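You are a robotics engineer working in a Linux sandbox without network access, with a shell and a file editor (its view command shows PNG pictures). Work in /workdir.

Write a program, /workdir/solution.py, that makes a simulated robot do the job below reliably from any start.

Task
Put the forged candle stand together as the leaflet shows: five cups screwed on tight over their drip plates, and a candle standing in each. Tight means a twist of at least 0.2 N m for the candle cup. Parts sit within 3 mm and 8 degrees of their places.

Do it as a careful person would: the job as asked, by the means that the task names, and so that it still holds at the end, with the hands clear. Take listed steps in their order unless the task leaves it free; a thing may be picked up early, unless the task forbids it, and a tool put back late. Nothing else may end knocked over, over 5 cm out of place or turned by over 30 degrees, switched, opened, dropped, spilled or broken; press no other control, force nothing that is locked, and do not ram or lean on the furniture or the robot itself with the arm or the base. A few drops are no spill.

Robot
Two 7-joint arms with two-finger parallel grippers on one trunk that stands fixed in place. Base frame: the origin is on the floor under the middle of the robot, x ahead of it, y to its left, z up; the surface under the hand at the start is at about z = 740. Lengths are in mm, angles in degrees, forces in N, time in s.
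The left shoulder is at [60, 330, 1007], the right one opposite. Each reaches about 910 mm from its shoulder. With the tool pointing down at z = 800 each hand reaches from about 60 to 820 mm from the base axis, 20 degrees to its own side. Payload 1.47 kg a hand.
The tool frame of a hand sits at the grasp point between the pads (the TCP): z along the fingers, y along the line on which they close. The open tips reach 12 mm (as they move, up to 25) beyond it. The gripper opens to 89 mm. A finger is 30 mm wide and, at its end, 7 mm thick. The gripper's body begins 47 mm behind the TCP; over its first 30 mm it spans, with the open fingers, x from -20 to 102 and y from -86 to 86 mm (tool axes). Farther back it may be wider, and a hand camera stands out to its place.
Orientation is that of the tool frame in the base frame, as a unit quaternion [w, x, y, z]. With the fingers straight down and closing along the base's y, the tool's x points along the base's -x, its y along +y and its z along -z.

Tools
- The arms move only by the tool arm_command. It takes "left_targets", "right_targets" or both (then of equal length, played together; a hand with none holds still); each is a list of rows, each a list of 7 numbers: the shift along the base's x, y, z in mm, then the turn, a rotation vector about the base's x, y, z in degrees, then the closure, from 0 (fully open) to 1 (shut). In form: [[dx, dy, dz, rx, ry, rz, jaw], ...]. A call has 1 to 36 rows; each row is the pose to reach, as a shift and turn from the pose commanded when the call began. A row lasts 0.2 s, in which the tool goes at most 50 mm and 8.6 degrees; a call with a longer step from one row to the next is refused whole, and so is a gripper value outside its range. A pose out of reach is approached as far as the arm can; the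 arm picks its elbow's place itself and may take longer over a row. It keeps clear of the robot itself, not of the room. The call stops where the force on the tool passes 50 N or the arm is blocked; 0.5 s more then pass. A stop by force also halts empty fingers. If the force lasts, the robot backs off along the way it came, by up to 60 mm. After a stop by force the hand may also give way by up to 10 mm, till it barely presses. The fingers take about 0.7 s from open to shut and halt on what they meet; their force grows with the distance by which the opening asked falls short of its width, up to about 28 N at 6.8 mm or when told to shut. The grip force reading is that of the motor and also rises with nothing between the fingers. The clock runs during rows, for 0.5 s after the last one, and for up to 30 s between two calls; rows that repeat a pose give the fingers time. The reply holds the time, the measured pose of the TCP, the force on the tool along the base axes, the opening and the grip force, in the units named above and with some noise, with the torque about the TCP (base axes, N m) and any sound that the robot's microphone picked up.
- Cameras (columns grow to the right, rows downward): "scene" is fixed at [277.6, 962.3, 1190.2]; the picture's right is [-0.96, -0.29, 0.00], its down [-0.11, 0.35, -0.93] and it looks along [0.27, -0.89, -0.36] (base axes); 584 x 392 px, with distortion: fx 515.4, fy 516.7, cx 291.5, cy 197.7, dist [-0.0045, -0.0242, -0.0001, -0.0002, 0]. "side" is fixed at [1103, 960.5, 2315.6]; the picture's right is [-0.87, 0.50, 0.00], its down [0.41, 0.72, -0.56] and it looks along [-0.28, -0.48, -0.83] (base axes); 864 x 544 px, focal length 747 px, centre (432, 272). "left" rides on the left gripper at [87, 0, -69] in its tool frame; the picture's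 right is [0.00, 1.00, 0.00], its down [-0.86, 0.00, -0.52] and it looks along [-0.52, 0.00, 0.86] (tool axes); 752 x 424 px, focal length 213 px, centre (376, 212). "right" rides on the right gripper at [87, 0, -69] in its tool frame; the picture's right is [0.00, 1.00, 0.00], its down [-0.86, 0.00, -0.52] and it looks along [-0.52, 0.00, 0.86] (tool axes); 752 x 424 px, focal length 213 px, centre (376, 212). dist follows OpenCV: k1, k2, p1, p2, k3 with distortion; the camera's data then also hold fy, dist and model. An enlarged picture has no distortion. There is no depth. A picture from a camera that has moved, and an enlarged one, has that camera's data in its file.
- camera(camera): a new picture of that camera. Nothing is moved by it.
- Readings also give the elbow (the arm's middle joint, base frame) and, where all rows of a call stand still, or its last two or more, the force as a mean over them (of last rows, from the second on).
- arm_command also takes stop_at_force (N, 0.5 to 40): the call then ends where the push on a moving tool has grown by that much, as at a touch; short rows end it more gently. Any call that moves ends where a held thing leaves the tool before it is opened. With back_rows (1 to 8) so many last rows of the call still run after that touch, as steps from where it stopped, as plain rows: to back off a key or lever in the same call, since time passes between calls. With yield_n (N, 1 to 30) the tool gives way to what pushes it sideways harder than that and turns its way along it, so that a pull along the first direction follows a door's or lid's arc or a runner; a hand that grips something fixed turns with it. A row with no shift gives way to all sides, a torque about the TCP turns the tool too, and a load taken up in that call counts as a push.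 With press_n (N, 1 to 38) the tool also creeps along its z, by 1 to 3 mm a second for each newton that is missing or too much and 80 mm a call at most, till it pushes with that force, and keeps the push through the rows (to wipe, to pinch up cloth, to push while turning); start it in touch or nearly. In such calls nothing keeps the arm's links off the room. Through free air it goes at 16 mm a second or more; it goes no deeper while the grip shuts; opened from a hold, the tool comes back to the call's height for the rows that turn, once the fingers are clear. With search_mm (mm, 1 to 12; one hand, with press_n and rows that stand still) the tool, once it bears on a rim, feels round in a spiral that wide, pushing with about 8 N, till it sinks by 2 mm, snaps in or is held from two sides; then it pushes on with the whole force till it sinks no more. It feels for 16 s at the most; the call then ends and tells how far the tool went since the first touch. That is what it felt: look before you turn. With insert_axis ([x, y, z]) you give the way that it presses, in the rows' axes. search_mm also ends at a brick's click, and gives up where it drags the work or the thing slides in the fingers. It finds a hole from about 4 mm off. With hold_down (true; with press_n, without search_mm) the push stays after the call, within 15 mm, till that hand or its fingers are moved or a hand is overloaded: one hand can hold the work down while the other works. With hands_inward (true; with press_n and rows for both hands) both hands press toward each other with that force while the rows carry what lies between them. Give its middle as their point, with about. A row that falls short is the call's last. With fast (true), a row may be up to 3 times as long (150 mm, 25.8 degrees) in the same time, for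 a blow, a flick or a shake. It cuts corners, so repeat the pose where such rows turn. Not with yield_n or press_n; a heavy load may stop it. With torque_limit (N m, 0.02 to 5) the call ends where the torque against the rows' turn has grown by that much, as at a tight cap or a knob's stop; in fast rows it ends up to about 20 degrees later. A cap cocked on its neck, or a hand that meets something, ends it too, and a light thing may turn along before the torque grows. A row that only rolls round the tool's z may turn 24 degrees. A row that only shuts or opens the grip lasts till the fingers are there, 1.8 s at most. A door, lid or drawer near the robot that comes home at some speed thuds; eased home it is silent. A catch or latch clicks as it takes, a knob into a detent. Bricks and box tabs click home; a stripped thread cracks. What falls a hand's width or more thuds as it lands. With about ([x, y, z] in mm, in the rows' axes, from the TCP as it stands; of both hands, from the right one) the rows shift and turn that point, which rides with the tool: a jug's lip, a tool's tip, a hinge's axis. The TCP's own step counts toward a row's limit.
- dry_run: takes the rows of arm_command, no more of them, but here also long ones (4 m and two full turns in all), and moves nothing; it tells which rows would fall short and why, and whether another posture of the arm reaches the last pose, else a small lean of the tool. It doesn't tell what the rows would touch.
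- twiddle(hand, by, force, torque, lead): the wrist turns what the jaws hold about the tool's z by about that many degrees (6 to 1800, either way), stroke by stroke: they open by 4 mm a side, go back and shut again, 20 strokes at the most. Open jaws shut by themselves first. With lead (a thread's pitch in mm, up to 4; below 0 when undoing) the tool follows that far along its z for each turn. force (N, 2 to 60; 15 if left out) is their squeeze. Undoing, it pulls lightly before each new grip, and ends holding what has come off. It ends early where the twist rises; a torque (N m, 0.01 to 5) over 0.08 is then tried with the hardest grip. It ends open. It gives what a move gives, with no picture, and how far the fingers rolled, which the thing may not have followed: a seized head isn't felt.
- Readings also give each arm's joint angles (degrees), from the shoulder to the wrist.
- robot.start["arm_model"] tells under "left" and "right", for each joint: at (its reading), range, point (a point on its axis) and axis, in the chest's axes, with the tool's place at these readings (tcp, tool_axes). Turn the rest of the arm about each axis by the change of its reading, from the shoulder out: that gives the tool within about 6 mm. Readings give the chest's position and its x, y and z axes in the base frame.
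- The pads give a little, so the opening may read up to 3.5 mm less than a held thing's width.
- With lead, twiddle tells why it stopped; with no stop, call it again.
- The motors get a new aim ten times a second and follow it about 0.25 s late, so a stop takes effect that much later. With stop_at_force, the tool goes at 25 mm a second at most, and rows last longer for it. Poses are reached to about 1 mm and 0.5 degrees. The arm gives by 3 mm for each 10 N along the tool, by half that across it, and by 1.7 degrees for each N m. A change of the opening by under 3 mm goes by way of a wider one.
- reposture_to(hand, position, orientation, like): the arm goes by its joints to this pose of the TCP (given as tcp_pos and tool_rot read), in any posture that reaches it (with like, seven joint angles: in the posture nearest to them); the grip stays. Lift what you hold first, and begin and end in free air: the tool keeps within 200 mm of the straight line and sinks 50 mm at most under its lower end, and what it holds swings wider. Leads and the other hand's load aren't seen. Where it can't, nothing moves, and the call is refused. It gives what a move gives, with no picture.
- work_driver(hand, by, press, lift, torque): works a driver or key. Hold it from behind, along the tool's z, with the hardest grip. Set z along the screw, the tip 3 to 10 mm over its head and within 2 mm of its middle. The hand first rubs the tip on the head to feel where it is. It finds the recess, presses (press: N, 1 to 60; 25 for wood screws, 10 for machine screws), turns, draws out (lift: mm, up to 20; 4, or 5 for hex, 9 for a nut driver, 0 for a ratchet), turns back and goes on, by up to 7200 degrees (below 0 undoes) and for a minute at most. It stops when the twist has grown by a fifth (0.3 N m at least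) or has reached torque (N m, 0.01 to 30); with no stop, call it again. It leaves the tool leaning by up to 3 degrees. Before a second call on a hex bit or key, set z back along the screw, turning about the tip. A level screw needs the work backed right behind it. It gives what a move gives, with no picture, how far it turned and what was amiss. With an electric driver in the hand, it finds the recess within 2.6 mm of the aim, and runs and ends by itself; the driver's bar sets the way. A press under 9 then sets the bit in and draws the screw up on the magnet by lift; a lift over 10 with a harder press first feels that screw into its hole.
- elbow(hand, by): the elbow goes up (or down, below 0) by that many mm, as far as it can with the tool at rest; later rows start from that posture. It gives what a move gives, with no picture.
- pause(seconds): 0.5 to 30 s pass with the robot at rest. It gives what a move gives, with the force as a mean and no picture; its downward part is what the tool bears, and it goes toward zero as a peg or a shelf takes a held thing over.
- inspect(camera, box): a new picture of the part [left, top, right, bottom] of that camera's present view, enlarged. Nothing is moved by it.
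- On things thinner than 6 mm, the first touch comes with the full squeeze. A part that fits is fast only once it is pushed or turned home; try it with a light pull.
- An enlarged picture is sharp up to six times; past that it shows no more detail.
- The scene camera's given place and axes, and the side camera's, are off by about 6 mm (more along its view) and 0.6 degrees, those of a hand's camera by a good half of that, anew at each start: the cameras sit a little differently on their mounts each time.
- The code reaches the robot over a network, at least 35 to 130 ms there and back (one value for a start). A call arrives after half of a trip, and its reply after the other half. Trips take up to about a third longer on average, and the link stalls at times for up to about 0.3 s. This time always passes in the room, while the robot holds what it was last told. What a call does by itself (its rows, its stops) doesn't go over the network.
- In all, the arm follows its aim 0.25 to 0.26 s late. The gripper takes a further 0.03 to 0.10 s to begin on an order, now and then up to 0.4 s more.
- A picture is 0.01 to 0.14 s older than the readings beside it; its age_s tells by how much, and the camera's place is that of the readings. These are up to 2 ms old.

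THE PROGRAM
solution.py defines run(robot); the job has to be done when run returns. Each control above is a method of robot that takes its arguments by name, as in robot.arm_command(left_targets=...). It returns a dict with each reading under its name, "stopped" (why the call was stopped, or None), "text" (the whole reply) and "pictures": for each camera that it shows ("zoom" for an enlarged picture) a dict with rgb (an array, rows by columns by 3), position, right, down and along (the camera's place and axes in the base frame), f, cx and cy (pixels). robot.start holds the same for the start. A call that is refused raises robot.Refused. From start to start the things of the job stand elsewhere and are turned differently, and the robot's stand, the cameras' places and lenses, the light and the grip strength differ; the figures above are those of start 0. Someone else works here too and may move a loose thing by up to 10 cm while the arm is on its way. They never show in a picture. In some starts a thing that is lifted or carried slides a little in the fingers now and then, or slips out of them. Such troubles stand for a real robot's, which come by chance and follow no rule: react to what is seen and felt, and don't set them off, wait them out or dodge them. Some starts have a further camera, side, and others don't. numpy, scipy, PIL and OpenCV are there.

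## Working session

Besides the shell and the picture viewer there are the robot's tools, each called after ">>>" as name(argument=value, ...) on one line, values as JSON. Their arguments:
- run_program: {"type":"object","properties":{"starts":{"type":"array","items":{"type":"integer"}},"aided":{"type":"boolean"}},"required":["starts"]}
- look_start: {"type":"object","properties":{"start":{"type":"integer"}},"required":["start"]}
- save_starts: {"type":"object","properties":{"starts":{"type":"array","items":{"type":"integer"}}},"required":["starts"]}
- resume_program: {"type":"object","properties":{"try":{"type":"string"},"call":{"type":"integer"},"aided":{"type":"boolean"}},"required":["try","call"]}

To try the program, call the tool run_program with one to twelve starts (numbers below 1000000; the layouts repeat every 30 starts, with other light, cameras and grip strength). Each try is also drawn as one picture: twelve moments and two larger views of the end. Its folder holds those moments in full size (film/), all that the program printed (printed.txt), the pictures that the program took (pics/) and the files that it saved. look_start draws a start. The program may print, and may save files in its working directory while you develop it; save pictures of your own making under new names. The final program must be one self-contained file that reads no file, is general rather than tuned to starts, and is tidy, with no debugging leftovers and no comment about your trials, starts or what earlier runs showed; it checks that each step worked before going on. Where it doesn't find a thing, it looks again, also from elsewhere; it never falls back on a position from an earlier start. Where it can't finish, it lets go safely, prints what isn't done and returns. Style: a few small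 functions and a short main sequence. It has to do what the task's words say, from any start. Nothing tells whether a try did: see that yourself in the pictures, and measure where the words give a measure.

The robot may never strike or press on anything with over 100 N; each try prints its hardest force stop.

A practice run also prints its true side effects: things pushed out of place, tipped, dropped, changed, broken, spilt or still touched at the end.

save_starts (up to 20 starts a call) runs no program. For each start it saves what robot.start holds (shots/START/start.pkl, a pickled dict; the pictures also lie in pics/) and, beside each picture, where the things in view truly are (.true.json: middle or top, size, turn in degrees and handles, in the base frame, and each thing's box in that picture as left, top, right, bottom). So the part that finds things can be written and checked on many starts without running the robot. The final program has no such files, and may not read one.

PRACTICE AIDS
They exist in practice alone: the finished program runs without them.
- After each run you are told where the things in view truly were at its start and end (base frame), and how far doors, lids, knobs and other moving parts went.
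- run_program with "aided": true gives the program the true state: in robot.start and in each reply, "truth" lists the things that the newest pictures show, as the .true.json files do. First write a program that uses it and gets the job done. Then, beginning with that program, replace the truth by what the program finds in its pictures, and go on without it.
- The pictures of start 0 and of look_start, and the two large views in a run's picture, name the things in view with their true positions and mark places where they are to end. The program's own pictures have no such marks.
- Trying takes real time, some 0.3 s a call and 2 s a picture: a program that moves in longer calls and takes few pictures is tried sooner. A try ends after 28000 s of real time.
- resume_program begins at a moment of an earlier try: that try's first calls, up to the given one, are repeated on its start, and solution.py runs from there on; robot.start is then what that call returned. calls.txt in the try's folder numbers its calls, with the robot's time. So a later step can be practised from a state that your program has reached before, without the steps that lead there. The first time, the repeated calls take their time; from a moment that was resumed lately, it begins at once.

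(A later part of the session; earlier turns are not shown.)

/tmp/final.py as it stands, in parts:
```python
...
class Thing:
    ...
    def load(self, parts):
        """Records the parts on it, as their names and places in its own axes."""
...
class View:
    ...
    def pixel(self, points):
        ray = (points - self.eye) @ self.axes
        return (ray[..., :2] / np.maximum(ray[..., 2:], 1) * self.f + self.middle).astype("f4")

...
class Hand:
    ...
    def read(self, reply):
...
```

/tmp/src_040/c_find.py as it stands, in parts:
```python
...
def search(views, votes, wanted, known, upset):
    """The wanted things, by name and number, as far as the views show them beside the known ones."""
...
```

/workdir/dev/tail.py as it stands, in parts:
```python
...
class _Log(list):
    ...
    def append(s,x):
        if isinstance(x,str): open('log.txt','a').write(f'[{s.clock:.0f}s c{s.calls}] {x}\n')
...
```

>>> run_program(starts=[70,72,75,77,82,83,84,85,86])

```text
start 70: the program ran to its end; ended at 1555 s after 557 calls; force stops 0; side effects: none; picture: runs/041_start70/film.png
truly, at the start (base frame, mm): candle stand foot middle [440.0, 169.0, 840.0], turned 9.0 degrees; twisted sleeve middle [840.0, 432.0, 771.0], turned 34.0 degrees; long scrolled arm middle [773.0, 442.0, 768.0], turned -94.0 degrees; brass collar middle [670.0, 36.0, 753.0], turned 147.0 degrees; short scrolled arm middle [686.0, 407.0, 765.0], turned 77.0 degrees; bright spindle middle [587.0, 465.0, 763.0], turned -96.0 degrees; drip plate middle [661.0, -67.0, 760.0], turned -70.0 degrees; candle middle [526.0, 536.0, 791.0], turned -104.0 degrees; drip plate middle [692.0, -152.0, 760.0], turned -70.0 degrees; candle middle [513.0, 482.0, 791.0], turned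 -104.0 degrees; drip plate middle [723.0, -236.0, 760.0], turned -70.0 degrees; candle middle [500.0, 428.0, 791.0], turned -104.0 degrees; drip plate middle [751.0, -81.0, 760.0], turned -70.0 degrees; candle middle [486.0, 373.0, 791.0], turned -104.0 degrees; drip plate middle [783.0, -166.0, 760.0], turned -70.0 degrees; candle middle [473.0, 319.0, 791.0], turned -104.0 degrees
truly, at the end (base frame, mm): candle stand foot middle [383.0, 83.0, 840.0], turned 7.0 degrees; twisted sleeve middle [382.0, 83.0, 795.0], turned -27.0 degrees; long scrolled arm middle [383.0, 83.0, 854.0], turned -173.0 degrees; brass collar middle [383.0, 82.0, 855.0], turned 151.0 degrees; short scrolled arm middle [383.0, 83.0, 893.0], turned -83.0 degrees; bright spindle middle [383.0, 83.0, 907.0], turned -149.0 degrees; drip plate middle [383.0, 83.0, 934.0], turned -38.0 degrees; candle middle [382.0, 83.0, 990.0], turned -169.0 degrees; drip plate middle [373.0, 170.0, 912.0], turned -24.0 degrees; candle middle [373.0, 171.0, 968.0], turned -171.0 degrees; drip plate middle [260.0, 68.0, 876.0], turned -38.0 degrees; candle middle [394.0, -4.0, 968.0], turned 173.0 degrees; drip plate middle [394.0, -3.0, 912.0], turned -38.0 degrees; candle middle [507.0, 98.0, 932.0], turned -156.0 degrees; drip plate middle [507.0, 97.0, 876.0], turned -99.0 degrees; candle middle [259.0, 68.0, 932.0], turned 174.0 degrees
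Trouble: the short arm left the fingers
The candle stand is together.

start 72: the program ran to its end; ended at 1531 s after 538 calls; force stops 0; side effects: none; picture: runs/041_start72/film.png
truly, at the start (base frame, mm): candle stand foot middle [700.0, 20.0, 840.0], turned -143.0 degrees; twisted sleeve middle [521.0, 225.0, 771.0], turned 0.0 degrees; long scrolled arm middle [759.0, 311.0, 768.0], turned -93.0 degrees; brass collar middle [533.0, 48.0, 753.0], turned -9.0 degrees; short scrolled arm middle [704.0, 365.0, 765.0], turned -89.0 degrees; bright spindle middle [884.0, 140.0, 763.0], turned 63.0 degrees; drip plate middle [624.0, -159.0, 760.0], turned -99.0 degrees; candle middle [362.0, 314.0, 791.0], turned -71.0 degrees; drip plate middle [610.0, -248.0, 760.0], turned -99.0 degrees; candle middle [380.0, 261.0, 791.0], turned -71.0 degrees; drip plate middle [596.0, -337.0, 760.0], turned -99.0 degrees; candle middle [399.0, 208.0, 791.0], turned -71.0 degrees; drip plate middle [696.0, -216.0, 760.0], turned -99.0 degrees; candle middle [418.0, 156.0, 791.0], turned -71.0 degrees; drip plate middle [682.0, -305.0, 760.0], turned -99.0 degrees; candle middle [436.0, 103.0, 791.0], turned -71.0 degrees
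truly, at the end (base frame, mm): candle stand foot middle [419.0, -41.0, 840.0], turned -144.0 degrees; twisted sleeve middle [419.0, -40.0, 795.0], turned -46.0 degrees; long scrolled arm middle [419.0, -41.0, 854.0], turned -145.0 degrees; brass collar middle [419.0, -41.0, 855.0], turned -13.0 degrees; short scrolled arm middle [419.0, -41.0, 893.0], turned 126.0 degrees; bright spindle middle [419.0, -40.0, 907.0], turned 37.0 degrees; drip plate middle [419.0, -40.0, 934.0], turned -80.0 degrees; candle middle [419.0, -41.0, 990.0], turned -94.0 degrees; drip plate middle [368.0, 30.0, 912.0], turned -18.0 degrees; candle middle [368.0, 32.0, 968.0], turned -94.0 degrees; drip plate middle [318.0, -113.0, 876.0], turned -24.0 degrees; candle middle [471.0, -112.0, 968.0], turned -123.0 degrees; drip plate middle [470.0, -111.0, 912.0], turned -138.0 degrees; candle middle [522.0, 31.0, 932.0], turned -97.0 degrees; drip plate middle [520.0, 32.0, 876.0], turned -92.0 degrees; candle middle [317.0, -113.0, 932.0], turned -93.0 degrees
Trouble: the fingers missed the collar
The candle stand is together.

start 75: the program ran to its end; ended at 1383 s after 481 calls; force stops 0; side effects: none; picture: runs/041_start75/film.png
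truly, at the start (base frame, mm): candle stand foot middle [680.0, -9.0, 840.0], turned 71.0 degrees; twisted sleeve middle [559.0, 189.0, 771.0], turned -98.0 degrees; long scrolled arm middle [718.0, 352.0, 768.0], turned 12.0 degrees; brass collar middle [747.0, 186.0, 753.0], turned 94.0 degrees; short scrolled arm middle [707.0, 485.0, 765.0], turned -170.0 degrees; bright spindle middle [889.0, 151.0, 763.0], turned -25.0 degrees; drip plate middle [718.0, -180.0, 760.0], turned -94.0 degrees; candle middle [485.0, 383.0, 791.0], turned -102.0 degrees; drip plate middle [712.0, -269.0, 760.0], turned -94.0 degrees; candle middle [473.0, 328.0, 791.0], turned -102.0 degrees; drip plate middle [706.0, -359.0, 760.0], turned -94.0 degrees; candle middle [462.0, 273.0, 791.0], turned -102.0 degrees; drip plate middle [794.0, -230.0, 760.0], turned -94.0 degrees; candle middle [451.0, 218.0, 791.0], turned -102.0 degrees; drip plate middle [788.0, -320.0, 760.0], turned -94.0 degrees; candle middle [440.0, 164.0, 791.0], turned -102.0 degrees
truly, at the end (base frame, mm): candle stand foot middle [396.0, -19.0, 840.0], turned 72.0 degrees; twisted sleeve middle [398.0, -20.0, 795.0], turned -128.0 degrees; long scrolled arm middle [396.0, -19.0, 854.0], turned -110.0 degrees; brass collar middle [396.0, -19.0, 855.0], turned 40.0 degrees; short scrolled arm middle [396.0, -19.0, 893.0], turned 160.0 degrees; bright spindle middle [397.0, -19.0, 907.0], turned -58.0 degrees; drip plate middle [397.0, -19.0, 934.0], turned -69.0 degrees; candle middle [397.0, -19.0, 990.0], turned -150.0 degrees; drip plate middle [314.0, 10.0, 912.0], turned -80.0 degrees; candle middle [314.0, 10.0, 968.0], turned 165.0 degrees; drip plate middle [438.0, 98.0, 876.0], turned -48.0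 degrees; candle middle [479.0, -49.0, 968.0], turned -92.0 degrees; drip plate middle [478.0, -49.0, 912.0], turned 162.0 degrees; candle middle [439.0, 98.0, 932.0], turned -122.0 degrees; drip plate middle [354.0, -136.0, 876.0], turned 146.0 degrees; candle middle [354.0, -137.0, 932.0], turned 180.0 degrees
The candle stand is together.

start 77: the program ran to its end; ended at 1480 s after 507 calls; force stops 0; side effects: none; picture: runs/041_start77/film.png
truly, at the start (base frame, mm): candle stand foot middle [622.0, 75.0, 840.0], turned -87.0 degrees; twisted sleeve middle [672.0, -122.0, 771.0], turned 87.0 degrees; long scrolled arm middle [905.0, 206.0, 768.0], turned 57.0 degrees; brass collar middle [754.0, 230.0, 753.0], turned 79.0 degrees; short scrolled arm middle [658.0, 372.0, 765.0], turned -9.0 degrees; bright spindle middle [784.0, 296.0, 763.0], turned -21.0 degrees; drip plate middle [700.0, -183.0, 760.0], turned -99.0 degrees; candle middle [422.0, 352.0, 791.0], turned -73.0 degrees; drip plate middle [686.0, -272.0, 760.0], turned -99.0 degrees; candle middle [438.0, 298.0, 791.0], turned -73.0 degrees; drip plate middle [672.0, -361.0, 760.0], turned -99.0 degrees; candle middle [455.0, 245.0, 791.0], turned -73.0 degrees; drip plate middle [772.0, -240.0, 760.0], turned -99.0 degrees; candle middle [471.0, 191.0, 791.0], turned -73.0 degrees; drip plate middle [758.0, -329.0, 760.0], turned -99.0 degrees; candle middle [487.0, 138.0, 791.0], turned -73.0 degrees
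truly, at the end (base frame, mm): candle stand foot middle [442.0, -59.0, 840.0], turned -86.0 degrees; twisted sleeve middle [442.0, -59.0, 795.0], turned 120.0 degrees; long scrolled arm middle [442.0, -59.0, 854.0], turned -87.0 degrees; brass collar middle [442.0, -59.0, 855.0], turned 52.0 degrees; short scrolled arm middle [442.0, -59.0, 893.0], turned 3.0 degrees; bright spindle middle [442.0, -59.0, 907.0], turned -63.0 degrees; drip plate middle [442.0, -59.0, 934.0], turned -81.0 degrees; candle middle [443.0, -59.0, 990.0], turned -116.0 degrees; drip plate middle [529.0, -55.0, 912.0], turned -66.0 degrees; candle middle [530.0, -55.0, 968.0], turned -85.0 degrees; drip plate middle [355.0, -62.0, 912.0], turned -62.0 degrees; candle middle [355.0, -63.0, 968.0], turned -86.0 degrees; drip plate middle [450.0, -183.0, 876.0], turned -20.0 degrees; candle middle [450.0, -183.0, 932.0], turned -115.0 degrees; drip plate middle [436.0, 66.0, 876.0], turned -21.0 degrees; candle middle [435.0, 67.0, 932.0], turned -85.0 degrees
Trouble: the long arm is not where it was
The candle stand is together.

start 82: the program ran to its end; ended at 1392 s after 499 calls; force stops 0; side effects: none; picture: runs/041_start82/film.png
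truly, at the start (base frame, mm): candle stand foot middle [628.0, 50.0, 840.0], turned 137.0 degrees; twisted sleeve middle [586.0, 528.0, 771.0], turned -46.0 degrees; long scrolled arm middle [748.0, 352.0, 768.0], turned -91.0 degrees; brass collar middle [909.0, 209.0, 753.0], turned 146.0 degrees; short scrolled arm middle [692.0, 327.0, 765.0], turned -87.0 degrees; bright spindle middle [403.0, 348.0, 763.0], turned 38.0 degrees; drip plate middle [610.0, -115.0, 760.0], turned -92.0 degrees; candle middle [584.0, 445.0, 791.0], turned -106.0 degrees; drip plate middle [606.0, -205.0, 760.0], turned -92.0 degrees; candle middle [569.0, 391.0, 791.0], turned -106.0 degrees; drip plate middle [603.0, -295.0, 760.0], turned -92.0 degrees; candle middle [554.0, 337.0, 791.0], turned -106.0 degrees; drip plate middle [688.0, -164.0, 760.0], turned -92.0 degrees; candle middle [538.0, 283.0, 791.0], turned -106.0 degrees; drip plate middle [684.0, -254.0, 760.0], turned -92.0 degrees; candle middle [523.0, 230.0, 791.0], turned -106.0 degrees
truly, at the end (base frame, mm): candle stand foot middle [399.0, 19.0, 840.0], turned -163.0 degrees; twisted sleeve middle [398.0, 20.0, 795.0], turned -132.0 degrees; long scrolled arm middle [399.0, 19.0, 854.0], turned 18.0 degrees; brass collar middle [399.0, 19.0, 855.0], turned 93.0 degrees; short scrolled arm middle [399.0, 19.0, 893.0], turned -73.0 degrees; bright spindle middle [398.0, 20.0, 907.0], turned 1.0 degrees; drip plate middle [399.0, 19.0, 934.0], turned -88.0 degrees; candle middle [399.0, 19.0, 990.0], turned -164.0 degrees; drip plate middle [372.0, 104.0, 912.0], turned -30.0 degrees; candle middle [373.0, 104.0, 968.0], turned -179.0 degrees; drip plate middle [281.0, -20.0, 876.0], turned -27.0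 degrees; candle middle [424.0, -64.0, 968.0], turned -179.0 degrees; drip plate middle [424.0, -65.0, 912.0], turned -30.0 degrees; candle middle [518.0, 59.0, 932.0], turned -164.0 degrees; drip plate middle [517.0, 59.0, 876.0], turned -43.0 degrees; candle middle [280.0, -19.0, 932.0], turned 166.0 degrees
Trouble: the collar is not where it was
The candle stand is together.

start 83: the program ran to its end; ended at 1615 s after 509 calls; force stops 0; side effects: none; picture: runs/041_start83/film.png
truly, at the start (base frame, mm): candle stand foot middle [510.0, -155.0, 840.0], turned -12.0 degrees; twisted sleeve middle [759.0, 232.0, 771.0], turned 68.0 degrees; long scrolled arm middle [873.0, -12.0, 768.0], turned -154.0 degrees; brass collar middle [418.0, 349.0, 753.0], turned 135.0 degrees; short scrolled arm middle [687.0, 235.0, 765.0], turned 89.0 degrees; bright spindle middle [705.0, 7.0, 763.0], turned -116.0 degrees; drip plate middle [655.0, -283.0, 760.0], turned -81.0 degrees; candle middle [470.0, 261.0, 791.0], turned -117.0 degrees; drip plate middle [669.0, -372.0, 760.0], turned -81.0 degrees; candle middle [444.0, 211.0, 791.0], turned -117.0 degrees; drip plate middle [683.0, -461.0, 760.0], turned -81.0 degrees; candle middle [419.0, 161.0, 791.0], turned -117.0 degrees; drip plate middle [741.0, -316.0, 760.0], turned -81.0 degrees; candle middle [393.0, 112.0, 791.0], turned -117.0 degrees; drip plate middle [755.0, -404.0, 760.0], turned -81.0 degrees; candle middle [367.0, 62.0, 791.0], turned -117.0 degrees
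truly, at the end (base frame, mm): candle stand foot middle [447.0, -47.0, 840.0], turned -12.0 degrees; twisted sleeve middle [447.0, -47.0, 795.0], turned 50.0 degrees; long scrolled arm middle [447.0, -47.0, 854.0], turned 168.0 degrees; brass collar middle [447.0, -47.0, 855.0], turned 90.0 degrees; short scrolled arm middle [447.0, -47.0, 893.0], turned 78.0 degrees; bright spindle middle [446.0, -47.0, 907.0], turned -132.0 degrees; drip plate middle [447.0, -47.0, 934.0], turned -57.0 degrees; candle middle [447.0, -48.0, 990.0], turned -144.0 degrees; drip plate middle [427.0, -133.0, 912.0], turned -34.0 degrees; candle middle [466.0, 39.0, 968.0], turned -128.0 degrees; drip plate middle [325.0, -22.0, 876.0], turned -38.0 degrees; candle middle [428.0, -133.0, 968.0], turned -144.0 degrees; drip plate middle [465.0, 39.0, 912.0], turned -88.0 degrees; candle middle [569.0, -73.0, 932.0], turned -100.0 degrees; drip plate middle [568.0, -72.0, 876.0], turned -101.0 degrees; candle middle [324.0, -21.0, 932.0], turned -115.0 degrees
Trouble: the fingers missed the cup
The candle stand is together.

start 84: the program ran to its end; ended at 1352 s after 474 calls; force stops 0; side effects: none; picture: runs/041_start84/film.png
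truly, at the start (base frame, mm): candle stand foot middle [701.0, -93.0, 840.0], turned 120.0 degrees; twisted sleeve middle [590.0, 340.0, 771.0], turned 116.0 degrees; long scrolled arm middle [900.0, 106.0, 768.0], turned 114.0 degrees; brass collar middle [619.0, 124.0, 753.0], turned -175.0 degrees; short scrolled arm middle [661.0, 307.0, 765.0], turned -102.0 degrees; bright spindle middle [366.0, 223.0, 763.0], turned 102.0 degrees; drip plate middle [668.0, -277.0, 760.0], turned -90.0 degrees; candle middle [504.0, 280.0, 791.0], turned -89.0 degrees; drip plate middle [668.0, -367.0, 760.0], turned -90.0 degrees; candle middle [505.0, 224.0, 791.0], turned -89.0 degrees; drip plate middle [668.0, -457.0, 760.0], turned -90.0 degrees; candle middle [505.0, 168.0, 791.0], turned -89.0 degrees; drip plate middle [748.0, -322.0, 760.0], turned -90.0 degrees; candle middle [506.0, 112.0, 791.0], turned -89.0 degrees; drip plate middle [748.0, -412.0, 760.0], turned -90.0 degrees; candle middle [507.0, 56.0, 791.0], turned -89.0 degrees
truly, at the end (base frame, mm): candle stand foot middle [382.0, -61.0, 840.0], turned 119.0 degrees; twisted sleeve middle [383.0, -61.0, 795.0], turned 73.0 degrees; long scrolled arm middle [382.0, -61.0, 854.0], turned 117.0 degrees; brass collar middle [382.0, -62.0, 855.0], turned 151.0 degrees; short scrolled arm middle [382.0, -61.0, 893.0], turned -151.0 degrees; bright spindle middle [382.0, -61.0, 907.0], turned 71.0 degrees; drip plate middle [382.0, -61.0, 934.0], turned -47.0 degrees; candle middle [382.0, -61.0, 990.0], turned -135.0 degrees; drip plate middle [458.0, -19.0, 912.0], turned -46.0 degrees; candle middle [459.0, -19.0, 968.0], turned -90.0 degrees; drip plate middle [439.0, -171.0, 876.0], turned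 -92.0 degrees; candle middle [305.0, -103.0, 968.0], turned -90.0 degrees; drip plate middle [305.0, -103.0, 912.0], turned -15.0 degrees; candle middle [440.0, -172.0, 932.0], turned -105.0 degrees; drip plate middle [325.0, 49.0, 876.0], turned -16.0 degrees; candle middle [324.0, 50.0, 932.0], turned -105.0 degrees
The candle stand is together.

start 85: the program ran to its end; ended at 1444 s after 514 calls; force stops 0; side effects: none; picture: runs/041_start85/film.png
truly, at the start (base frame, mm): candle stand foot middle [611.0, 6.0, 840.0], turned 82.0 degrees; twisted sleeve middle [839.0, 266.0, 771.0], turned -139.0 degrees; long scrolled arm middle [864.0, 96.0, 768.0], turned -54.0 degrees; brass collar middle [766.0, 271.0, 753.0], turned -170.0 degrees; short scrolled arm middle [705.0, 281.0, 765.0], turned -90.0 degrees; bright spindle middle [610.0, 314.0, 763.0], turned 155.0 degrees; drip plate middle [669.0, -165.0, 760.0], turned -77.0 degrees; candle middle [531.0, 415.0, 791.0], turned -97.0 degrees; drip plate middle [689.0, -253.0, 760.0], turned -77.0 degrees; candle middle [524.0, 359.0, 791.0], turned -97.0 degrees; drip plate middle [709.0, -341.0, 760.0], turned -77.0 degrees; candle middle [517.0, 303.0, 791.0], turned -97.0 degrees; drip plate middle [757.0, -191.0, 760.0], turned -77.0 degrees; candle middle [510.0, 248.0, 791.0], turned -97.0 degrees; drip plate middle [777.0, -279.0, 760.0], turned -77.0 degrees; candle middle [504.0, 192.0, 791.0], turned -97.0 degrees
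truly, at the end (base frame, mm): candle stand foot middle [379.0, 58.0, 840.0], turned 84.0 degrees; twisted sleeve middle [378.0, 58.0, 795.0], turned -164.0 degrees; long scrolled arm middle [379.0, 58.0, 854.0], turned -96.0 degrees; brass collar middle [380.0, 58.0, 855.0], turned 141.0 degrees; short scrolled arm middle [379.0, 58.0, 893.0], turned -6.0 degrees; bright spindle middle [379.0, 58.0, 907.0], turned 114.0 degrees; drip plate middle [379.0, 58.0, 934.0], turned -36.0 degrees; candle middle [380.0, 58.0, 990.0], turned -148.0 degrees; drip plate middle [293.0, 67.0, 912.0], turned -54.0 degrees; candle middle [292.0, 68.0, 968.0], turned 173.0 degrees; drip plate middle [366.0, -66.0, 876.0], turned -39.0 degrees; candle middle [467.0, 48.0, 968.0], turned -170.0 degrees; drip plate middle [466.0, 48.0, 912.0], turned -112.0 degrees; candle middle [394.0, 182.0, 932.0], turned -59.0 degrees; drip plate middle [393.0, 182.0, 876.0], turned -114.0 degrees; candle middle [366.0, -66.0, 932.0], turned -114.0 degrees
Trouble: the cup left the fingers
The candle stand is together.

start 86: the program ran to its end; ended at 2475 s after 971 calls; force stops 0; side effects: none; picture: runs/041_start86/film.png
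truly, at the start (base frame, mm): candle stand foot middle [723.0, 71.0, 840.0], turned -175.0 degrees; twisted sleeve middle [631.0, -111.0, 771.0], turned 122.0 degrees; long scrolled arm middle [932.0, 311.0, 768.0], turned 131.0 degrees; brass collar middle [591.0, 14.0, 753.0], turned 85.0 degrees; short scrolled arm middle [727.0, 299.0, 765.0], turned -101.0 degrees; bright spindle middle [420.0, 363.0, 763.0], turned -74.0 degrees; drip plate middle [726.0, -180.0, 760.0], turned -93.0 degrees; candle middle [592.0, 475.0, 791.0], turned -88.0 degrees; drip plate middle [721.0, -270.0, 760.0], turned -93.0 degrees; candle middle [594.0, 419.0, 791.0], turned -88.0 degrees; drip plate middle [716.0, -360.0, 760.0], turned -93.0 degrees; candle middle [596.0, 363.0, 791.0], turned -88.0 degrees; drip plate middle [803.0, -230.0, 760.0], turned -93.0 degrees; candle middle [599.0, 308.0, 791.0], turned -88.0 degrees; drip plate middle [798.0, -319.0, 760.0], turned -93.0 degrees; candle middle [601.0, 252.0, 791.0], turned -88.0 degrees
truly, at the end (base frame, mm): candle stand foot middle [438.0, -1.0, 840.0], turned -174.0 degrees; twisted sleeve middle [438.0, 0.0, 795.0], turned 140.0 degrees; long scrolled arm middle [438.0, -1.0, 854.0], turned -174.0 degrees; brass collar middle [440.0, -1.0, 922.0], turned 81.0 degrees; short scrolled arm middle [727.0, 299.0, 765.0], turned -101.0 degrees; bright spindle middle [420.0, 363.0, 763.0], turned -74.0 degrees; drip plate middle [726.0, -180.0, 760.0], turned -93.0 degrees; candle middle [592.0, 475.0, 791.0], turned -88.0 degrees; drip plate middle [721.0, -270.0, 760.0], turned -93.0 degrees; candle middle [594.0, 419.0, 791.0], turned -88.0 degrees; drip plate middle [716.0, -360.0, 760.0], turned -93.0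 degrees; candle middle [596.0, 363.0, 791.0], turned -88.0 degrees; drip plate middle [803.0, -230.0, 760.0], turned -93.0 degrees; candle middle [599.0, 308.0, 791.0], turned -88.0 degrees; drip plate middle [798.0, -319.0, 760.0], turned -93.0 degrees; candle middle [601.0, 252.0, 791.0], turned -88.0 degrees
Trouble: the post is not where it was
Trouble: the collar does not sit on its place
Trouble: no collar in sight
Trouble: no collar in sight
Trouble: no collar in sight
Trouble: no collar in sight
Trouble: no collar in sight
Trouble: no collar in sight
Trouble: no collar in sight
Trouble: no collar in sight
Trouble: no collar in sight
Trouble: no collar in sight
Not done: collar, short arm, spindle, plate, plate, plate, plate, plate, cup, cup, cup, cup, cup, candle, candle, candle, candle, candle
```

```bash
cd /workdir && python3 dev/sum.py 041 | grep -v "no collar\|lacking" | cut -c1-170; grep -n -A22 "mount collar" runs/041_start86/log.txt | head -30 | cut -c1-220
```

```text
## 041_start70 [1555s c557] end cpu 327 rss 317
   [c96] lower long arm: entry 115 end 43.4 left 93.2 
   [c173] found 17 of 17 short arm [700 362 755] 90 0.87*; 
   [c227] lower short arm: entry 73 end -1.0 left 49.1 
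   [c263] lower plate: entry 10 end -2.0 left 10.5 
   [c269] lower plate: entry 10 end -2.0 left 10.9 
   [c275] lower plate: entry 10 end -2.0 left 10.4 
   low: look_ 1.31#5foot sight 0.47#23shor check 0.48#28shor line_ 0.56#33spin confi 0.02#19shor turns 1370 1105 1223 1081 1269
## 041_start72 [1531s c538] end cpu 358 rss 330
   [c47] TROUBLE the fingers missed the collar
   [c213] lower spindle: entry 57 end -1.0 left 11.6 
   [c215] lower spindle: entry 57 end -1.0 left 10.4 
   [c217] lower spindle: entry 57 end -1.0 left 9.8 
   [c219] lower spindle: entry 57 end -1.0 left 7.4 
   [c432] lower cup: entry 8.5 end -2.0 left 6.9 
   low: look_ 1.29#0 sight 0.73#14long check 0.63#15long line_ 0.58#72cup confi 0.65#17long turns 1508 1122 1224 1095 1095
## 041_start75 [1383s c481] end cpu 229 rss 314
   [c114] lower long arm: entry 115 end 47.5 left 98.8 
   [c116] lower long arm: entry 115 end 47.5 left 100.2 
   [c118] lower long arm: entry 115 end 47.5 left 101.5 
   [c120] lower long arm: entry 115 end 47.5 left 100.3 
   [c127] lower long arm: entry 115 end 48.0 left 83.0 
   [c129] lower long arm: entry 115 end 48.0 left 82.3 
   [c147] lower collar: entry 99 end 30.2 left 65.1 
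   [c347] lower cup: entry 8.5 end -2.0 left 7.0 
   low: look_ 1.27#0 sight 0.74#12long check 0.68#25shor line_ 0.60#22coll confi 0.66#11slee turns 1233 1065 1081 1105 1101
## 041_start77 [1480s c507] end cpu 327 rss 320
   [c104] TROUBLE the long arm is not where it was
   low: look_ 1.20#13long sight 0.09#12long check 0.62#25shor line_ 0.67#30spin confi 0.70#11slee turns 1131 1105 1076 1123 1123
## 041_start82 [1392s c499] end cpu 322 rss 315
   [c94] TROUBLE the collar is not where it was
   [c148] lower collar: entry 99 end 14.8 left 18.0 
   [c164] lower short arm: entry 73 end 5.5 left 49.2 
   [c166] lower short arm: entry 73 end 5.5 left 49.2 
   [c305] lower cup: entry 8.5 end -2.0 left 6.5 
   low: look_ 1.02#0 sight 0.03#12coll check 0.64#18shor line_ 0.67#23spin confi 0.68#11long turns 1233 1095 1095 1115 1101
## 041_start83 [1615s c509] end cpu 280 rss 320
   [c97] lower long arm: entry 115 end 30.8 left 90.0 
   [c99] lower long arm: entry 115 end 30.8 left 74.4 
   [c101] lower long arm: entry 115 end 30.8 left 34.8 
   [c219] lower plate: entry 10 end -2.0 left 4.7 
   [c258] lower cup: entry 8.5 end -2.0 left 8.1 
   [c277] TROUBLE the fingers missed the cup
   [c357] lower cup: entry 8.5 end -2.0 left 6.6 
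   low: look_ 0.97#3foot sight 0.69#22spin check 0.62#19shor line_ 0.58#28plat confi 0.64#21shor turns 1150 1081 1111 2552 1782
## 041_start84 [1352s c474] end cpu 231 rss 310
   [c298] lower cup: entry 8.5 end -2.0 left 6.7 
   [c440] lower candle: entry 21.5 end -2.0 left 2.9 
   low: look_ 1.19#0 sight 0.71#24spin check 0.70#21shor line_ 0.62#30plat confi 0.68#23shor turns 1070? 1 1105 1121 1125 1159
## 041_start85 [1444s c514] end cpu 292 rss 323
   [c128] lower short arm: entry 73 end 3.0 left 70.5 
   [c134] lower short arm: entry 73 end 3.0 left 70.6 
   [c341] found 8 of 8 
   [c405] lower cup: entry 8.5 end -2.0 left 6.2 
   low: look_ 1.13#0 sight 0.70#18shor check 0.68#19shor line_ 0.61#32plat confi 0.06#61cup turns 1233 1143 1065 1105 1124
## 041_start86 [2475s c971] end cpu 1798 rss 442
   [c41] TROUBLE the post is not where it was
   [c82] found 20 of 20 
   [c185] lower collar: entry 99 end 28.8 left 64.7 
   [c187] lower collar: entry 99 end 28.8 left 64.0 
   [c189] lower collar: entry 99 end 28.8 left 62.7 
   [c191] lower collar: entry 99 end 28.8 left 62.1 
   [c198] TROUBLE the collar does not sit on its place
   low: look_ 0.14#0 sight 0.76#14long check 0.86#10slee line_ 0.76#21coll confi 0.05#24coll turns
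48:[459s c171] mount collar cpu 229
49-[459s c171] take collar right [ 515.  -318.   767.2] yaw 0 tilt 0
50-[475s c176]   fit#19 sight 0.90 at [ 517.6 -316.8  740. ] moved [2.6 1.2 0.  0.  0.  0. ]
51-[485s c182]   fit#20 check_hold 1.22 at [437.1  -0.8 968.4] moved [-0.9 -0.2 -1.  -0.3  0.6 -0. ]
52-[485s c182]   fit#21 line_up 0.76 at [439.1  -0.9 740. ] moved [-0.  -0.5  0.   0.   0.   0. ]
53-[490s c185] lower collar: entry 99 end 28.8 left 64.7 miss [ 2.1 -0.  64.7 -0.1 -0.4  0.1] F [ 1.7  1.7 -2.8]
54-[492s c187] lower collar: entry 99 end 28.8 left 64.0 miss [-0.8  0.1 64.   0.2  0.2 -0.1] F [ 1.9 -0.2 -3.7]
55-[494s c189] lower collar: entry 99 end 28.8 left 62.7 miss [-0.1  0.  62.7  0.   0.  -0.2] F [ 3.9  1.7 -4.4]
56-[496s c191] lower collar: entry 99 end 28.8 left 62.1 miss [-1.  -0.2 62.1  0.1 -0.1  0.5] F [ 0.3  0.1 -1.3]
57-[504s c196]   fit#22 confirm 0.09 at [438.4  -0.4 839.9] moved [-0.7  0.1 -2.1  0.   0.   0. ]
58-[504s c196] confirm collar: score 0.09 off [-0.7  0.1 -2.1  0.   0.   0. ]
59-[509s c198]   fit#23 confirm 0.11 at [438.   -1.  838.4] moved [-1.2 -0.5 -3.6  0.   0.   0. ]
60-[509s c198] confirm collar: score 0.11 off [-1.2 -0.5 -3.6  0.   0.   0. ]
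61-[509s c198] TROUBLE the collar does not sit on its place
62-[509s c198] free_hands  cpu 236
63-[578s c238] fixture [(1.12, array([596., 365.]), 93), (1.13, array([596., 365.]), -87)] 139 26
64-[578s c238] fixture [(0.23, array([ 762., -273.]), 87), (0.62, array([ 761., -272.]), -93)] 117 67
65-[578s c238] stand 0.67
66-[604s c241]   fit#24 confirm 0.05 at [438.5   1.5 839. ] moved [-0.3  1.6 -3.   0.   0.   0. ]
67-[604s c241] confirm collar: score 0.05 off [-0.3  1.6 -3.   0.   0.   0. ]
68-[609s c243]   fit#25 confirm 0.09 at [435.5   2.9 830. ] moved [ -3.3   3.  -12.    0.    0.    0. ]
69-[609s c243] confirm collar: score 0.09 off [ -3.3   3.  -12.    0.    0.    0. ]
70-[609s c243] found 17 of 18 lacking {'collar': 1} lowest candle [598 308 745] 0 0.95; candle [594 420 745] 0 1.01
--
75:[707s c282] mount collar cpu 384
76-[707s c282] TROUBLE no collar in sight
77-[707s c282] free_hands  cpu 384
78-[806s c321] fixture [(1.13, array([596., 365.]), 93), (1.13, array([596., 365.]), -87)] 139 26
79-[806s c321] fixture [(0.25, array([ 760., -273.]), 87), (0.6, array([ 762., -272.]), -93)] 117 67
80-[806s c321] stand 0.62
```

```bash
cd /workdir && grep -E "c(17[7-9]|18[0-9]|19[0-4])\]" runs/041_start86/moves.txt | sed 's/q=\[[^]]*\]//' | cut -c1-230; sed -n 1,6p runs/041_start86/log.txt | cut -c1-200; python3 - <<'E'
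import cv2,numpy as np
d='/workdir/runs/041_start86/'
import glob
ims=[cv2.imread(d+f'fits/{n:03d}.jpg') for n in (0,20,21,22,24,25)]
ims=[cv2.resize(i,(640,361)) for i in ims]
cv2.imwrite('/tmp/m.png',np.vstack([np.hstack(ims[k:k+2]) for k in (0,2,4)]))
E
```

```text
[476s c177] right n=1 [  2.8   1.  -20.9   0.   -0.1  -0.    0.4] -> [517.4, -316.1, 807.9] w=54.3 F=[0.6, -1.0, -1.2] T=[0.0, -0.01, -0.04]  
[478s c178] right n=2 [ -0.   -0.  -40.3   0.   -0.1   0.    0.4] -> [517.2, -315.6, 767.1] w=54.3 F=[0.2, -0.3, -1.1] T=[0.05, 0.01, -0.03]  
[480s c179] right n=1 [0. 0. 0. 0. 0. 0. 1.] -> [517.5, -315.1, 767.3] w=34.7 F=[0.2, -0.7, 0.2] T=[0.02, 0.0, 0.01]  
[481s c180] right n=3 [-0.   0.4 35.2 -0.1  0.2 -0.1  1. ] -> [517.3, -315.6, 801.5] w=34.7 F=[-0.3, -0.9, -1.9] T=[-0.01, 0.02, 0.02]  
[485s c181] right n=14 [-78.7 315.4 194.6   0.1   0.   36.6   1. ] -> [437.5, 0.3, 996.6] w=34.7 F=[0.3, 0.3, -1.1] T=[0.02, -0.02, -0.04]  
[487s c183] right n=1 [  0.8  -0.3 -15.4   0.3  -0.7  -0.    1. ] -> [439.5, -0.6, 980.5] w=34.7 F=[0.3, -0.2, -1.3] T=[-0.01, 0.0, 0.04]  
[487s c184] right n=1 [-0.1  0.2 -8.8  0.1 -0.  -0.   1. ] -> [439.5, -0.7, 971.7] w=34.7 F=[0.2, 0.7, -1.1] T=[0.01, -0.02, 0.02]  
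[490s c185] right n=3 [ -0.1   0.2 -73.    0.1  -0.1  -0.    1. ] -> [441.2, -0.1, 935.0] w=32.8 F=[1.7, 1.7, -2.8] T=[0.1, -0.11, -0.02]  stopped in row 2 (right hand): the force on the tool changed by as much as was asked; the c
[491s c186] right n=1 [ 0.4  0.4  4.   0.1  0.4 -0.1  1. ] -> [441.0, 0.6, 938.8] w=32.8 F=[1.7, 0.0, -2.2] T=[-0.04, -0.01, 0.03]  
[492s c187] right n=2 [  0.2  -0.1 -39.9  -0.1  -0.1   0.1   1. ] -> [440.8, 0.4, 934.3] w=32.8 F=[1.9, -0.2, -3.7] T=[0.1, -0.15, 0.0]  stopped in row 1 (right hand): the force on the tool changed by as much as was asked; the com
[493s c188] right n=1 [ 0.5 -0.   4.  -0.2 -0.2  0.1  1. ] -> [440.9, 0.6, 938.3] w=32.8 F=[1.2, 0.2, -1.1] T=[0.0, -0.02, 0.02]  
[494s c189] right n=2 [  0.1  -0.1 -39.2  -0.1  -0.    0.1   1. ] -> [441.2, 0.4, 933.0] w=32.8 F=[3.9, 1.7, -4.4] T=[0.05, -0.15, 0.01]  stopped in row 1 (right hand): the force on the tool changed by as much as was asked; the co
[495s c190] right n=1 [ 1.   0.4  4.  -0.  -0.   0.2  1. ] -> [441.3, 0.3, 933.2] w=32.8 F=[4.0, 3.1, -10.0] T=[0.1, -0.16, 0.01]  
[496s c191] right n=1 [  0.9   0.5 -34.1  -0.   -0.    0.2   1. ] -> [441.2, 0.6, 932.4] w=32.8 F=[0.3, 0.1, -1.3] T=[0.07, -0.12, 0.0]  stopped in row 1 (right hand): the force on the tool changed by as much as was asked; the com
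[497s c192] right n=1 [ 0.1  0.   4.  -0.1  0.1 -0.5  1. ] -> [441.4, 0.4, 932.6] w=32.8 F=[0.2, 0.4, -9.8] T=[0.08, -0.06, 0.01]  
[499s c193] right n=1 [0.  0.  0.  0.  0.  0.  0.5] -> [441.6, 0.6, 933.2] w=49.6 F=[0.6, -0.2, 0.6] T=[0.01, -0.01, 0.01]  
[500s c194] right n=3 [-0.3 -0.1 40.   0.   0.   0.   0.5] -> [441.4, 1.7, 976.9] w=49.6 F=[-0.1, 0.4, 0.1] T=[0.01, 0.0, -0.04]  
[0s c0] free_hands  cpu 1
[74s c39] fixture [(1.13, array([596., 365.]), 93), (1.13, array([596., 365.]), -87)] 139 26
[74s c39] fixture [(0.24, array([ 761., -273.]), 87), (0.62, array([ 762., -272.]), -93)] 118 67
[74s c39] stand 0.98
[115s c41]   fit#0 look_down_post 0.14 at [720.2  76.8 740. ] moved [-3.8  4.9  0.   0.   0.   0. ]
[115s c41]   turned 0.34 yaw 50.9
```

View /tmp/m.png

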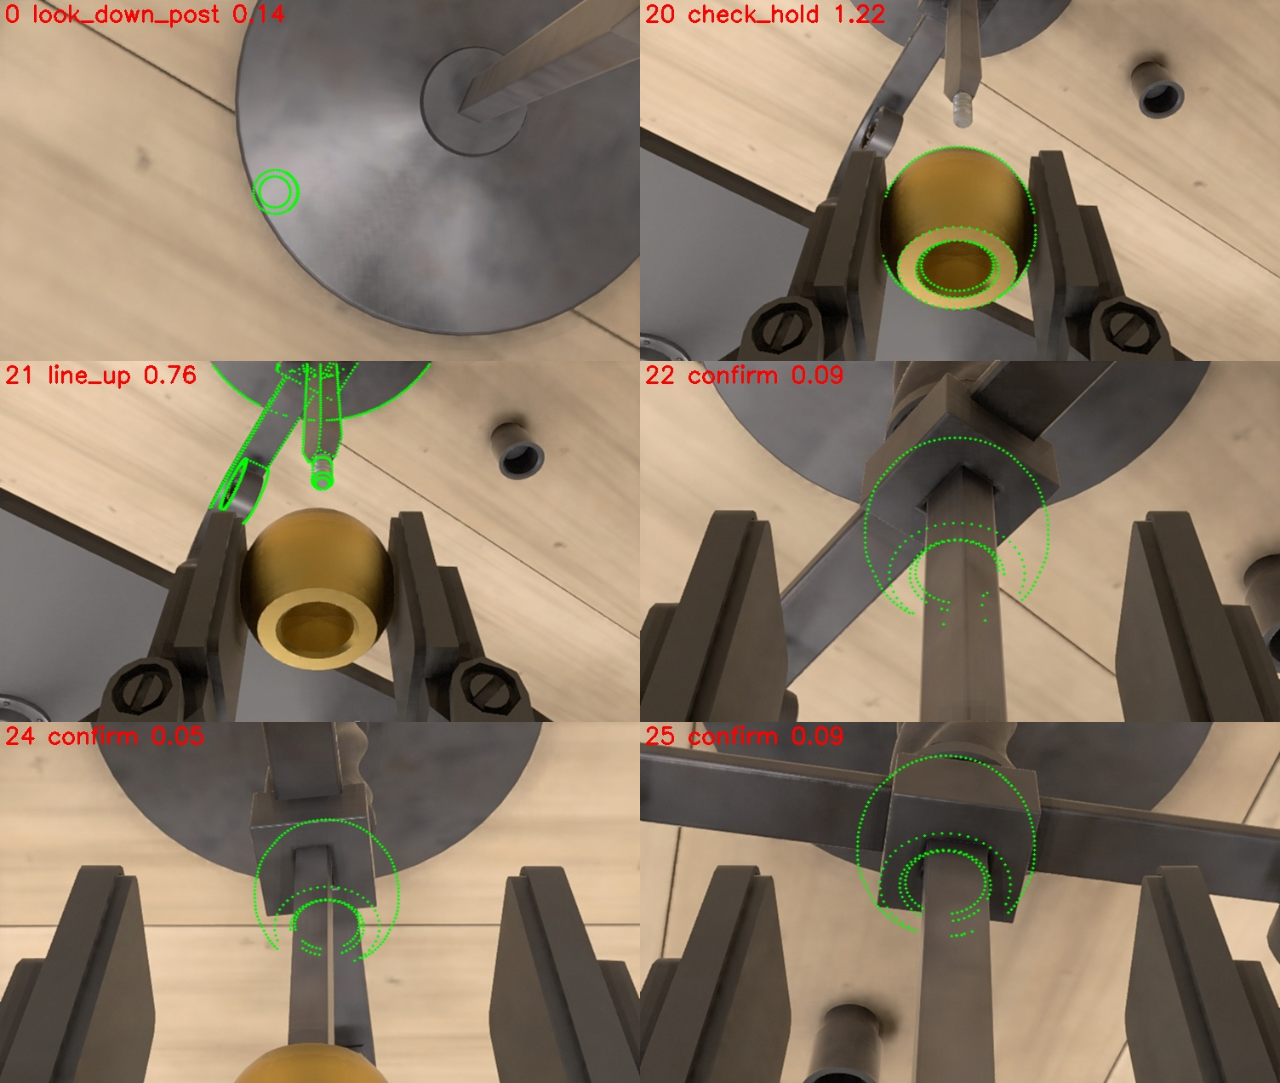

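```bash
cd /workdir && python3 - <<'E'
import glob,re,collections
import numpy as np
tot=collections.Counter(); 
for f in sorted(glob.glob('runs/0[34]*/log.txt')):
    prev=None; seq=[]
    def flush():
        if seq and (len(seq)>1 or seq[0][1]>max(seq[0][2],0)+4): print(f.split('/')[1],seq[0][0],'|',' ; '.join(f'{s[1]:.0f} m{s[3][:2]} F{s[4][:2]}' for s in seq[:2]),'..',*[f'{s[1]:.0f}' for s in seq[2:]],'end',seq[0][2])
    for l in open(f):
        if '] mount ' in l: flush(); seq=[]
        m=re.search(r'lower (sleeve|collar|spindle|long arm|short arm): entry \S+ end (\S+) left (\S+) miss \[(.*)\] F \[(.*)\]',l)
        if m:
            if not seq: tot[m[1]]+=1
            seq.append((m[1],float(m[3]),float(m[2]),[float(v) for v in m[4].split()],[float(v) for v in m[5].split()]))
    flush()
print(tot)
E
```

```text
031_start25 long arm | 89 m[-0.2, -0.2] F[-2.3, 0.2] ; 31 m[0.8, 0.5] F[-0.6, -0.6] .. end 29.5
031_start27 long arm | 82 m[0.3, -0.0] F[0.5, -1.0] ; 82 m[-0.3, 0.1] F[0.8, -1.3] .. 82 82 81 81 81 81 82 82 82 82 82 82 82 82 80 71 53 end 50.3
031_start28 long arm | 90 m[0.6, 0.3] F[-2.3, 0.6] ; 50 m[-0.2, -0.2] F[-3.7, 1.8] .. 38 end 36.9
031_start29 long arm | 110 m[1.3, -0.7] F[0.0, -0.6] ; 47 m[-1.1, 0.1] F[1.3, 4.8] .. end 46.7
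031_start29 collar | 66 m[1.2, -1.8] F[3.3, -0.2] ; 66 m[-0.7, 0.1] F[-1.3, 1.4] .. 65 65 63 63 63 64 64 64 65 64 63 62 62 62 26 end 28.1
031_start29 short arm | 36 m[0.8, 1.1] F[-2.0, 3.4] ; 0 m[-0.2, -0.8] F[2.6, 3.0] .. end -1.0
032_start31 long arm | 93 m[2.2, -0.2] F[-0.1, 0.5] ; 42 m[-1.6, 0.1] F[-1.8, -0.6] .. end 38.2
032_start31 short arm | 13 m[-0.1, -2.3] F[4.6, -5.5] ; 5 m[-0.6, 1.0] F[0.6, -1.7] .. end 6.4
032_start34 long arm | 90 m[-0.2, -0.1] F[-3.7, 0.2] ; 48 m[0.3, 0.1] F[-0.3, -2.0] .. end 45.2
032_start34 short arm | 49 m[0.3, 1.3] F[-3.1, -0.2] ; 3 m[0.8, -0.1] F[0.5, 1.0] .. end 2.6
039_start41 short arm | 72 m[0.5, -0.9] F[0.5, -0.2] ; 3 m[-0.4, 0.9] F[0.6, -1.5] .. end 4.0
039_start43 long arm | 93 m[-0.1, 1.2] F[0.8, 2.4] ; 87 m[-0.3, -0.2] F[1.4, 1.3] .. 86 86 86 86 86 86 83 83 84 84 end 46.8
039_start43 short arm | 13 m[-0.5, 0.4] F[-2.5, 1.6] ; 18 m[0.5, -0.3] F[-3.8, 2.7] .. 2 end 2.8
039_start46 short arm | 50 m[1.1, 0.0] F[-2.5, 0.9] ; 35 m[0.4, -0.4] F[-0.4, 3.5] .. 1 end -1.0
040_start61 short arm | 48 m[0.5, 0.1] F[0.0, -0.4] ; 5 m[-0.1, 0.5] F[0.1, -0.2] .. end 5.4
040_start63 short arm | 49 m[0.1, 1.2] F[0.5, 0.1] ; 47 m[-0.3, -0.4] F[0.5, -0.4] .. 0 end -1.0
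041_start70 long arm | 93 m[1.5, -0.3] F[-3.8, 1.7] ; 43 m[-0.5, 0.2] F[0.4, -0.9] .. end 43.4
041_start70 short arm | 49 m[0.8, 0.0] F[-1.5, 2.5] ; -1 m[-0.3, 0.6] F[-1.9, -1.6] .. end -1.0
041_start72 spindle | 12 m[1.1, -1.3] F[0.5, 2.0] ; 10 m[-0.4, -0.1] F[0.2, 1.0] .. 10 7 end -1.0
041_start75 long arm | 99 m[0.4, -3.1] F[0.3, 2.3] ; 100 m[-0.5, -1.2] F[-0.6, 0.6] .. 102 100 83 82 48 end 47.5
041_start75 collar | 65 m[2.3, -0.8] F[-1.3, -1.8] ; 32 m[0.5, -1.1] F[-0.3, -1.8] .. end 30.2
041_start82 short arm | 49 m[0.5, 0.7] F[-0.1, 0.0] ; 49 m[-0.1, 0.0] F[-1.0, 1.1] .. 6 end 5.5
041_start83 long arm | 90 m[1.3, 0.5] F[-0.5, 1.3] ; 74 m[-1.4, -0.1] F[-1.3, 0.3] .. 35 end 30.8
041_start85 short arm | 70 m[0.4, -0.5] F[-0.2, -0.2] ; 71 m[0.3, -0.1] F[-0.3, 0.4] .. 4 end 3.0
041_start86 collar | 65 m[2.1, -0.0] F[1.7, 1.7] ; 64 m[-0.8, 0.1] F[1.9, -0.2] .. 63 62 end 28.8
Counter({'sleeve': 41, 'long arm': 40, 'collar': 40, 'short arm': 37, 'spindle': 36})
```

```bash
cd /workdir && cat dev/lib.py | head -20; python3 - <<'E'
import sys,pickle,glob,numpy as np,cv2
sys.path.insert(0,'/workdir/dev')
src=open('/tmp/final.py').read(); G={}; exec(src,G)
fs=sorted(glob.glob('runs/041_start86/views_*.pkl'),key=lambda f:int(f.split('_')[-1][:-4]))
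V=[]
for d in pickle.load(open(fs[3],'rb')):
    v=G['View'].__new__(G['View']); v.__dict__.update(d); V.append(v)
p=np.array([440,-1,922.])
out=[]
for v in G['nearest_views'](V,p,8):
    u=v.pixel(p); r=45*v.f/np.linalg.norm(v.eye-p)
    M=np.array([[150/r,0,150-u[0]*150/r],[0,150/r,150-u[1]*150/r]])
    out.append(cv2.warpAffine(v.rgb,M,(300,300),flags=cv2.INTER_CUBIC)[...,::-1])
while len(out)<8: out.append(0*out[0])
cv2.imwrite('/tmp/m.png',np.vstack([np.hstack(out[:4]),np.hstack(out[4:])]))
E
```

```text
import glob,pickle,os,sys,time; sys.path.insert(0,"/workdir/dev")
exec(''.join(open(f).read() for f in sorted(glob.glob('/workdir/src/[a-y]_*.py'))))
np.set_printoptions(suppress=True,precision=2,linewidth=200)
NAMES={'candle stand foot':'foot','twisted sleeve':'sleeve','long scrolled arm':'long arm','short scrolled arm':'short arm','brass collar':'collar','bright spindle':'spindle','drip plate':'plate','candle':'candle'}
def load(s,key='a'):
    f=sorted(glob.glob(f'/workdir/runs/*_start{s}/survey.pkl'))[-1]; S=pickle.load(open(f,'rb')); c=f.replace('survey','mount2')
    if not os.path.exists(c): pickle.dump({k:calibrate([View(p,np.zeros(6),9) for p in S['a'][k]]) for k in('left','right')},open(c,'wb'))
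    M=pickle.load(open(c,'rb'))
    if key not in S: return None,None
    return [View(p,M[k],p.get('width',9)) for k in M for p in S[key][k]],S[key]['truth']
def draw(v,edges,pose,blockers=np.zeros((0,3)),im=None,col=(0,255,0)):
    if im is None: im=(255*(v.rgb/255.)**.7).astype('u1')
    for u in v.pixel(visible(edges,pose,v,blockers)[0]): cv2.circle(im,tuple((u*8).round().astype(int).tolist()),7,col,-1,cv2.LINE_AA,3)
    return im
def sheet(ims,cols=2,sc=1.,f='/tmp/m.png'):
    W,H=int(752*sc),int(424*sc); o=[]
    for i in ims:
        k=min(W/i.shape[1],H/i.shape[0]); i=cv2.resize(i,None,fx=k,fy=k,interpolation=cv2.INTER_AREA)[:H,:W]; c=np.zeros((H,W,3),'u1'); c[:i.shape[0],:i.shape[1]]=i; o.append(c)
    while len(o)%cols: o.append(o[0]*0)
    cv2.imwrite(f,np.vstack([np.hstack(o[i:i+cols]) for i in range(0,len(o),cols)])[...,::-1])
```

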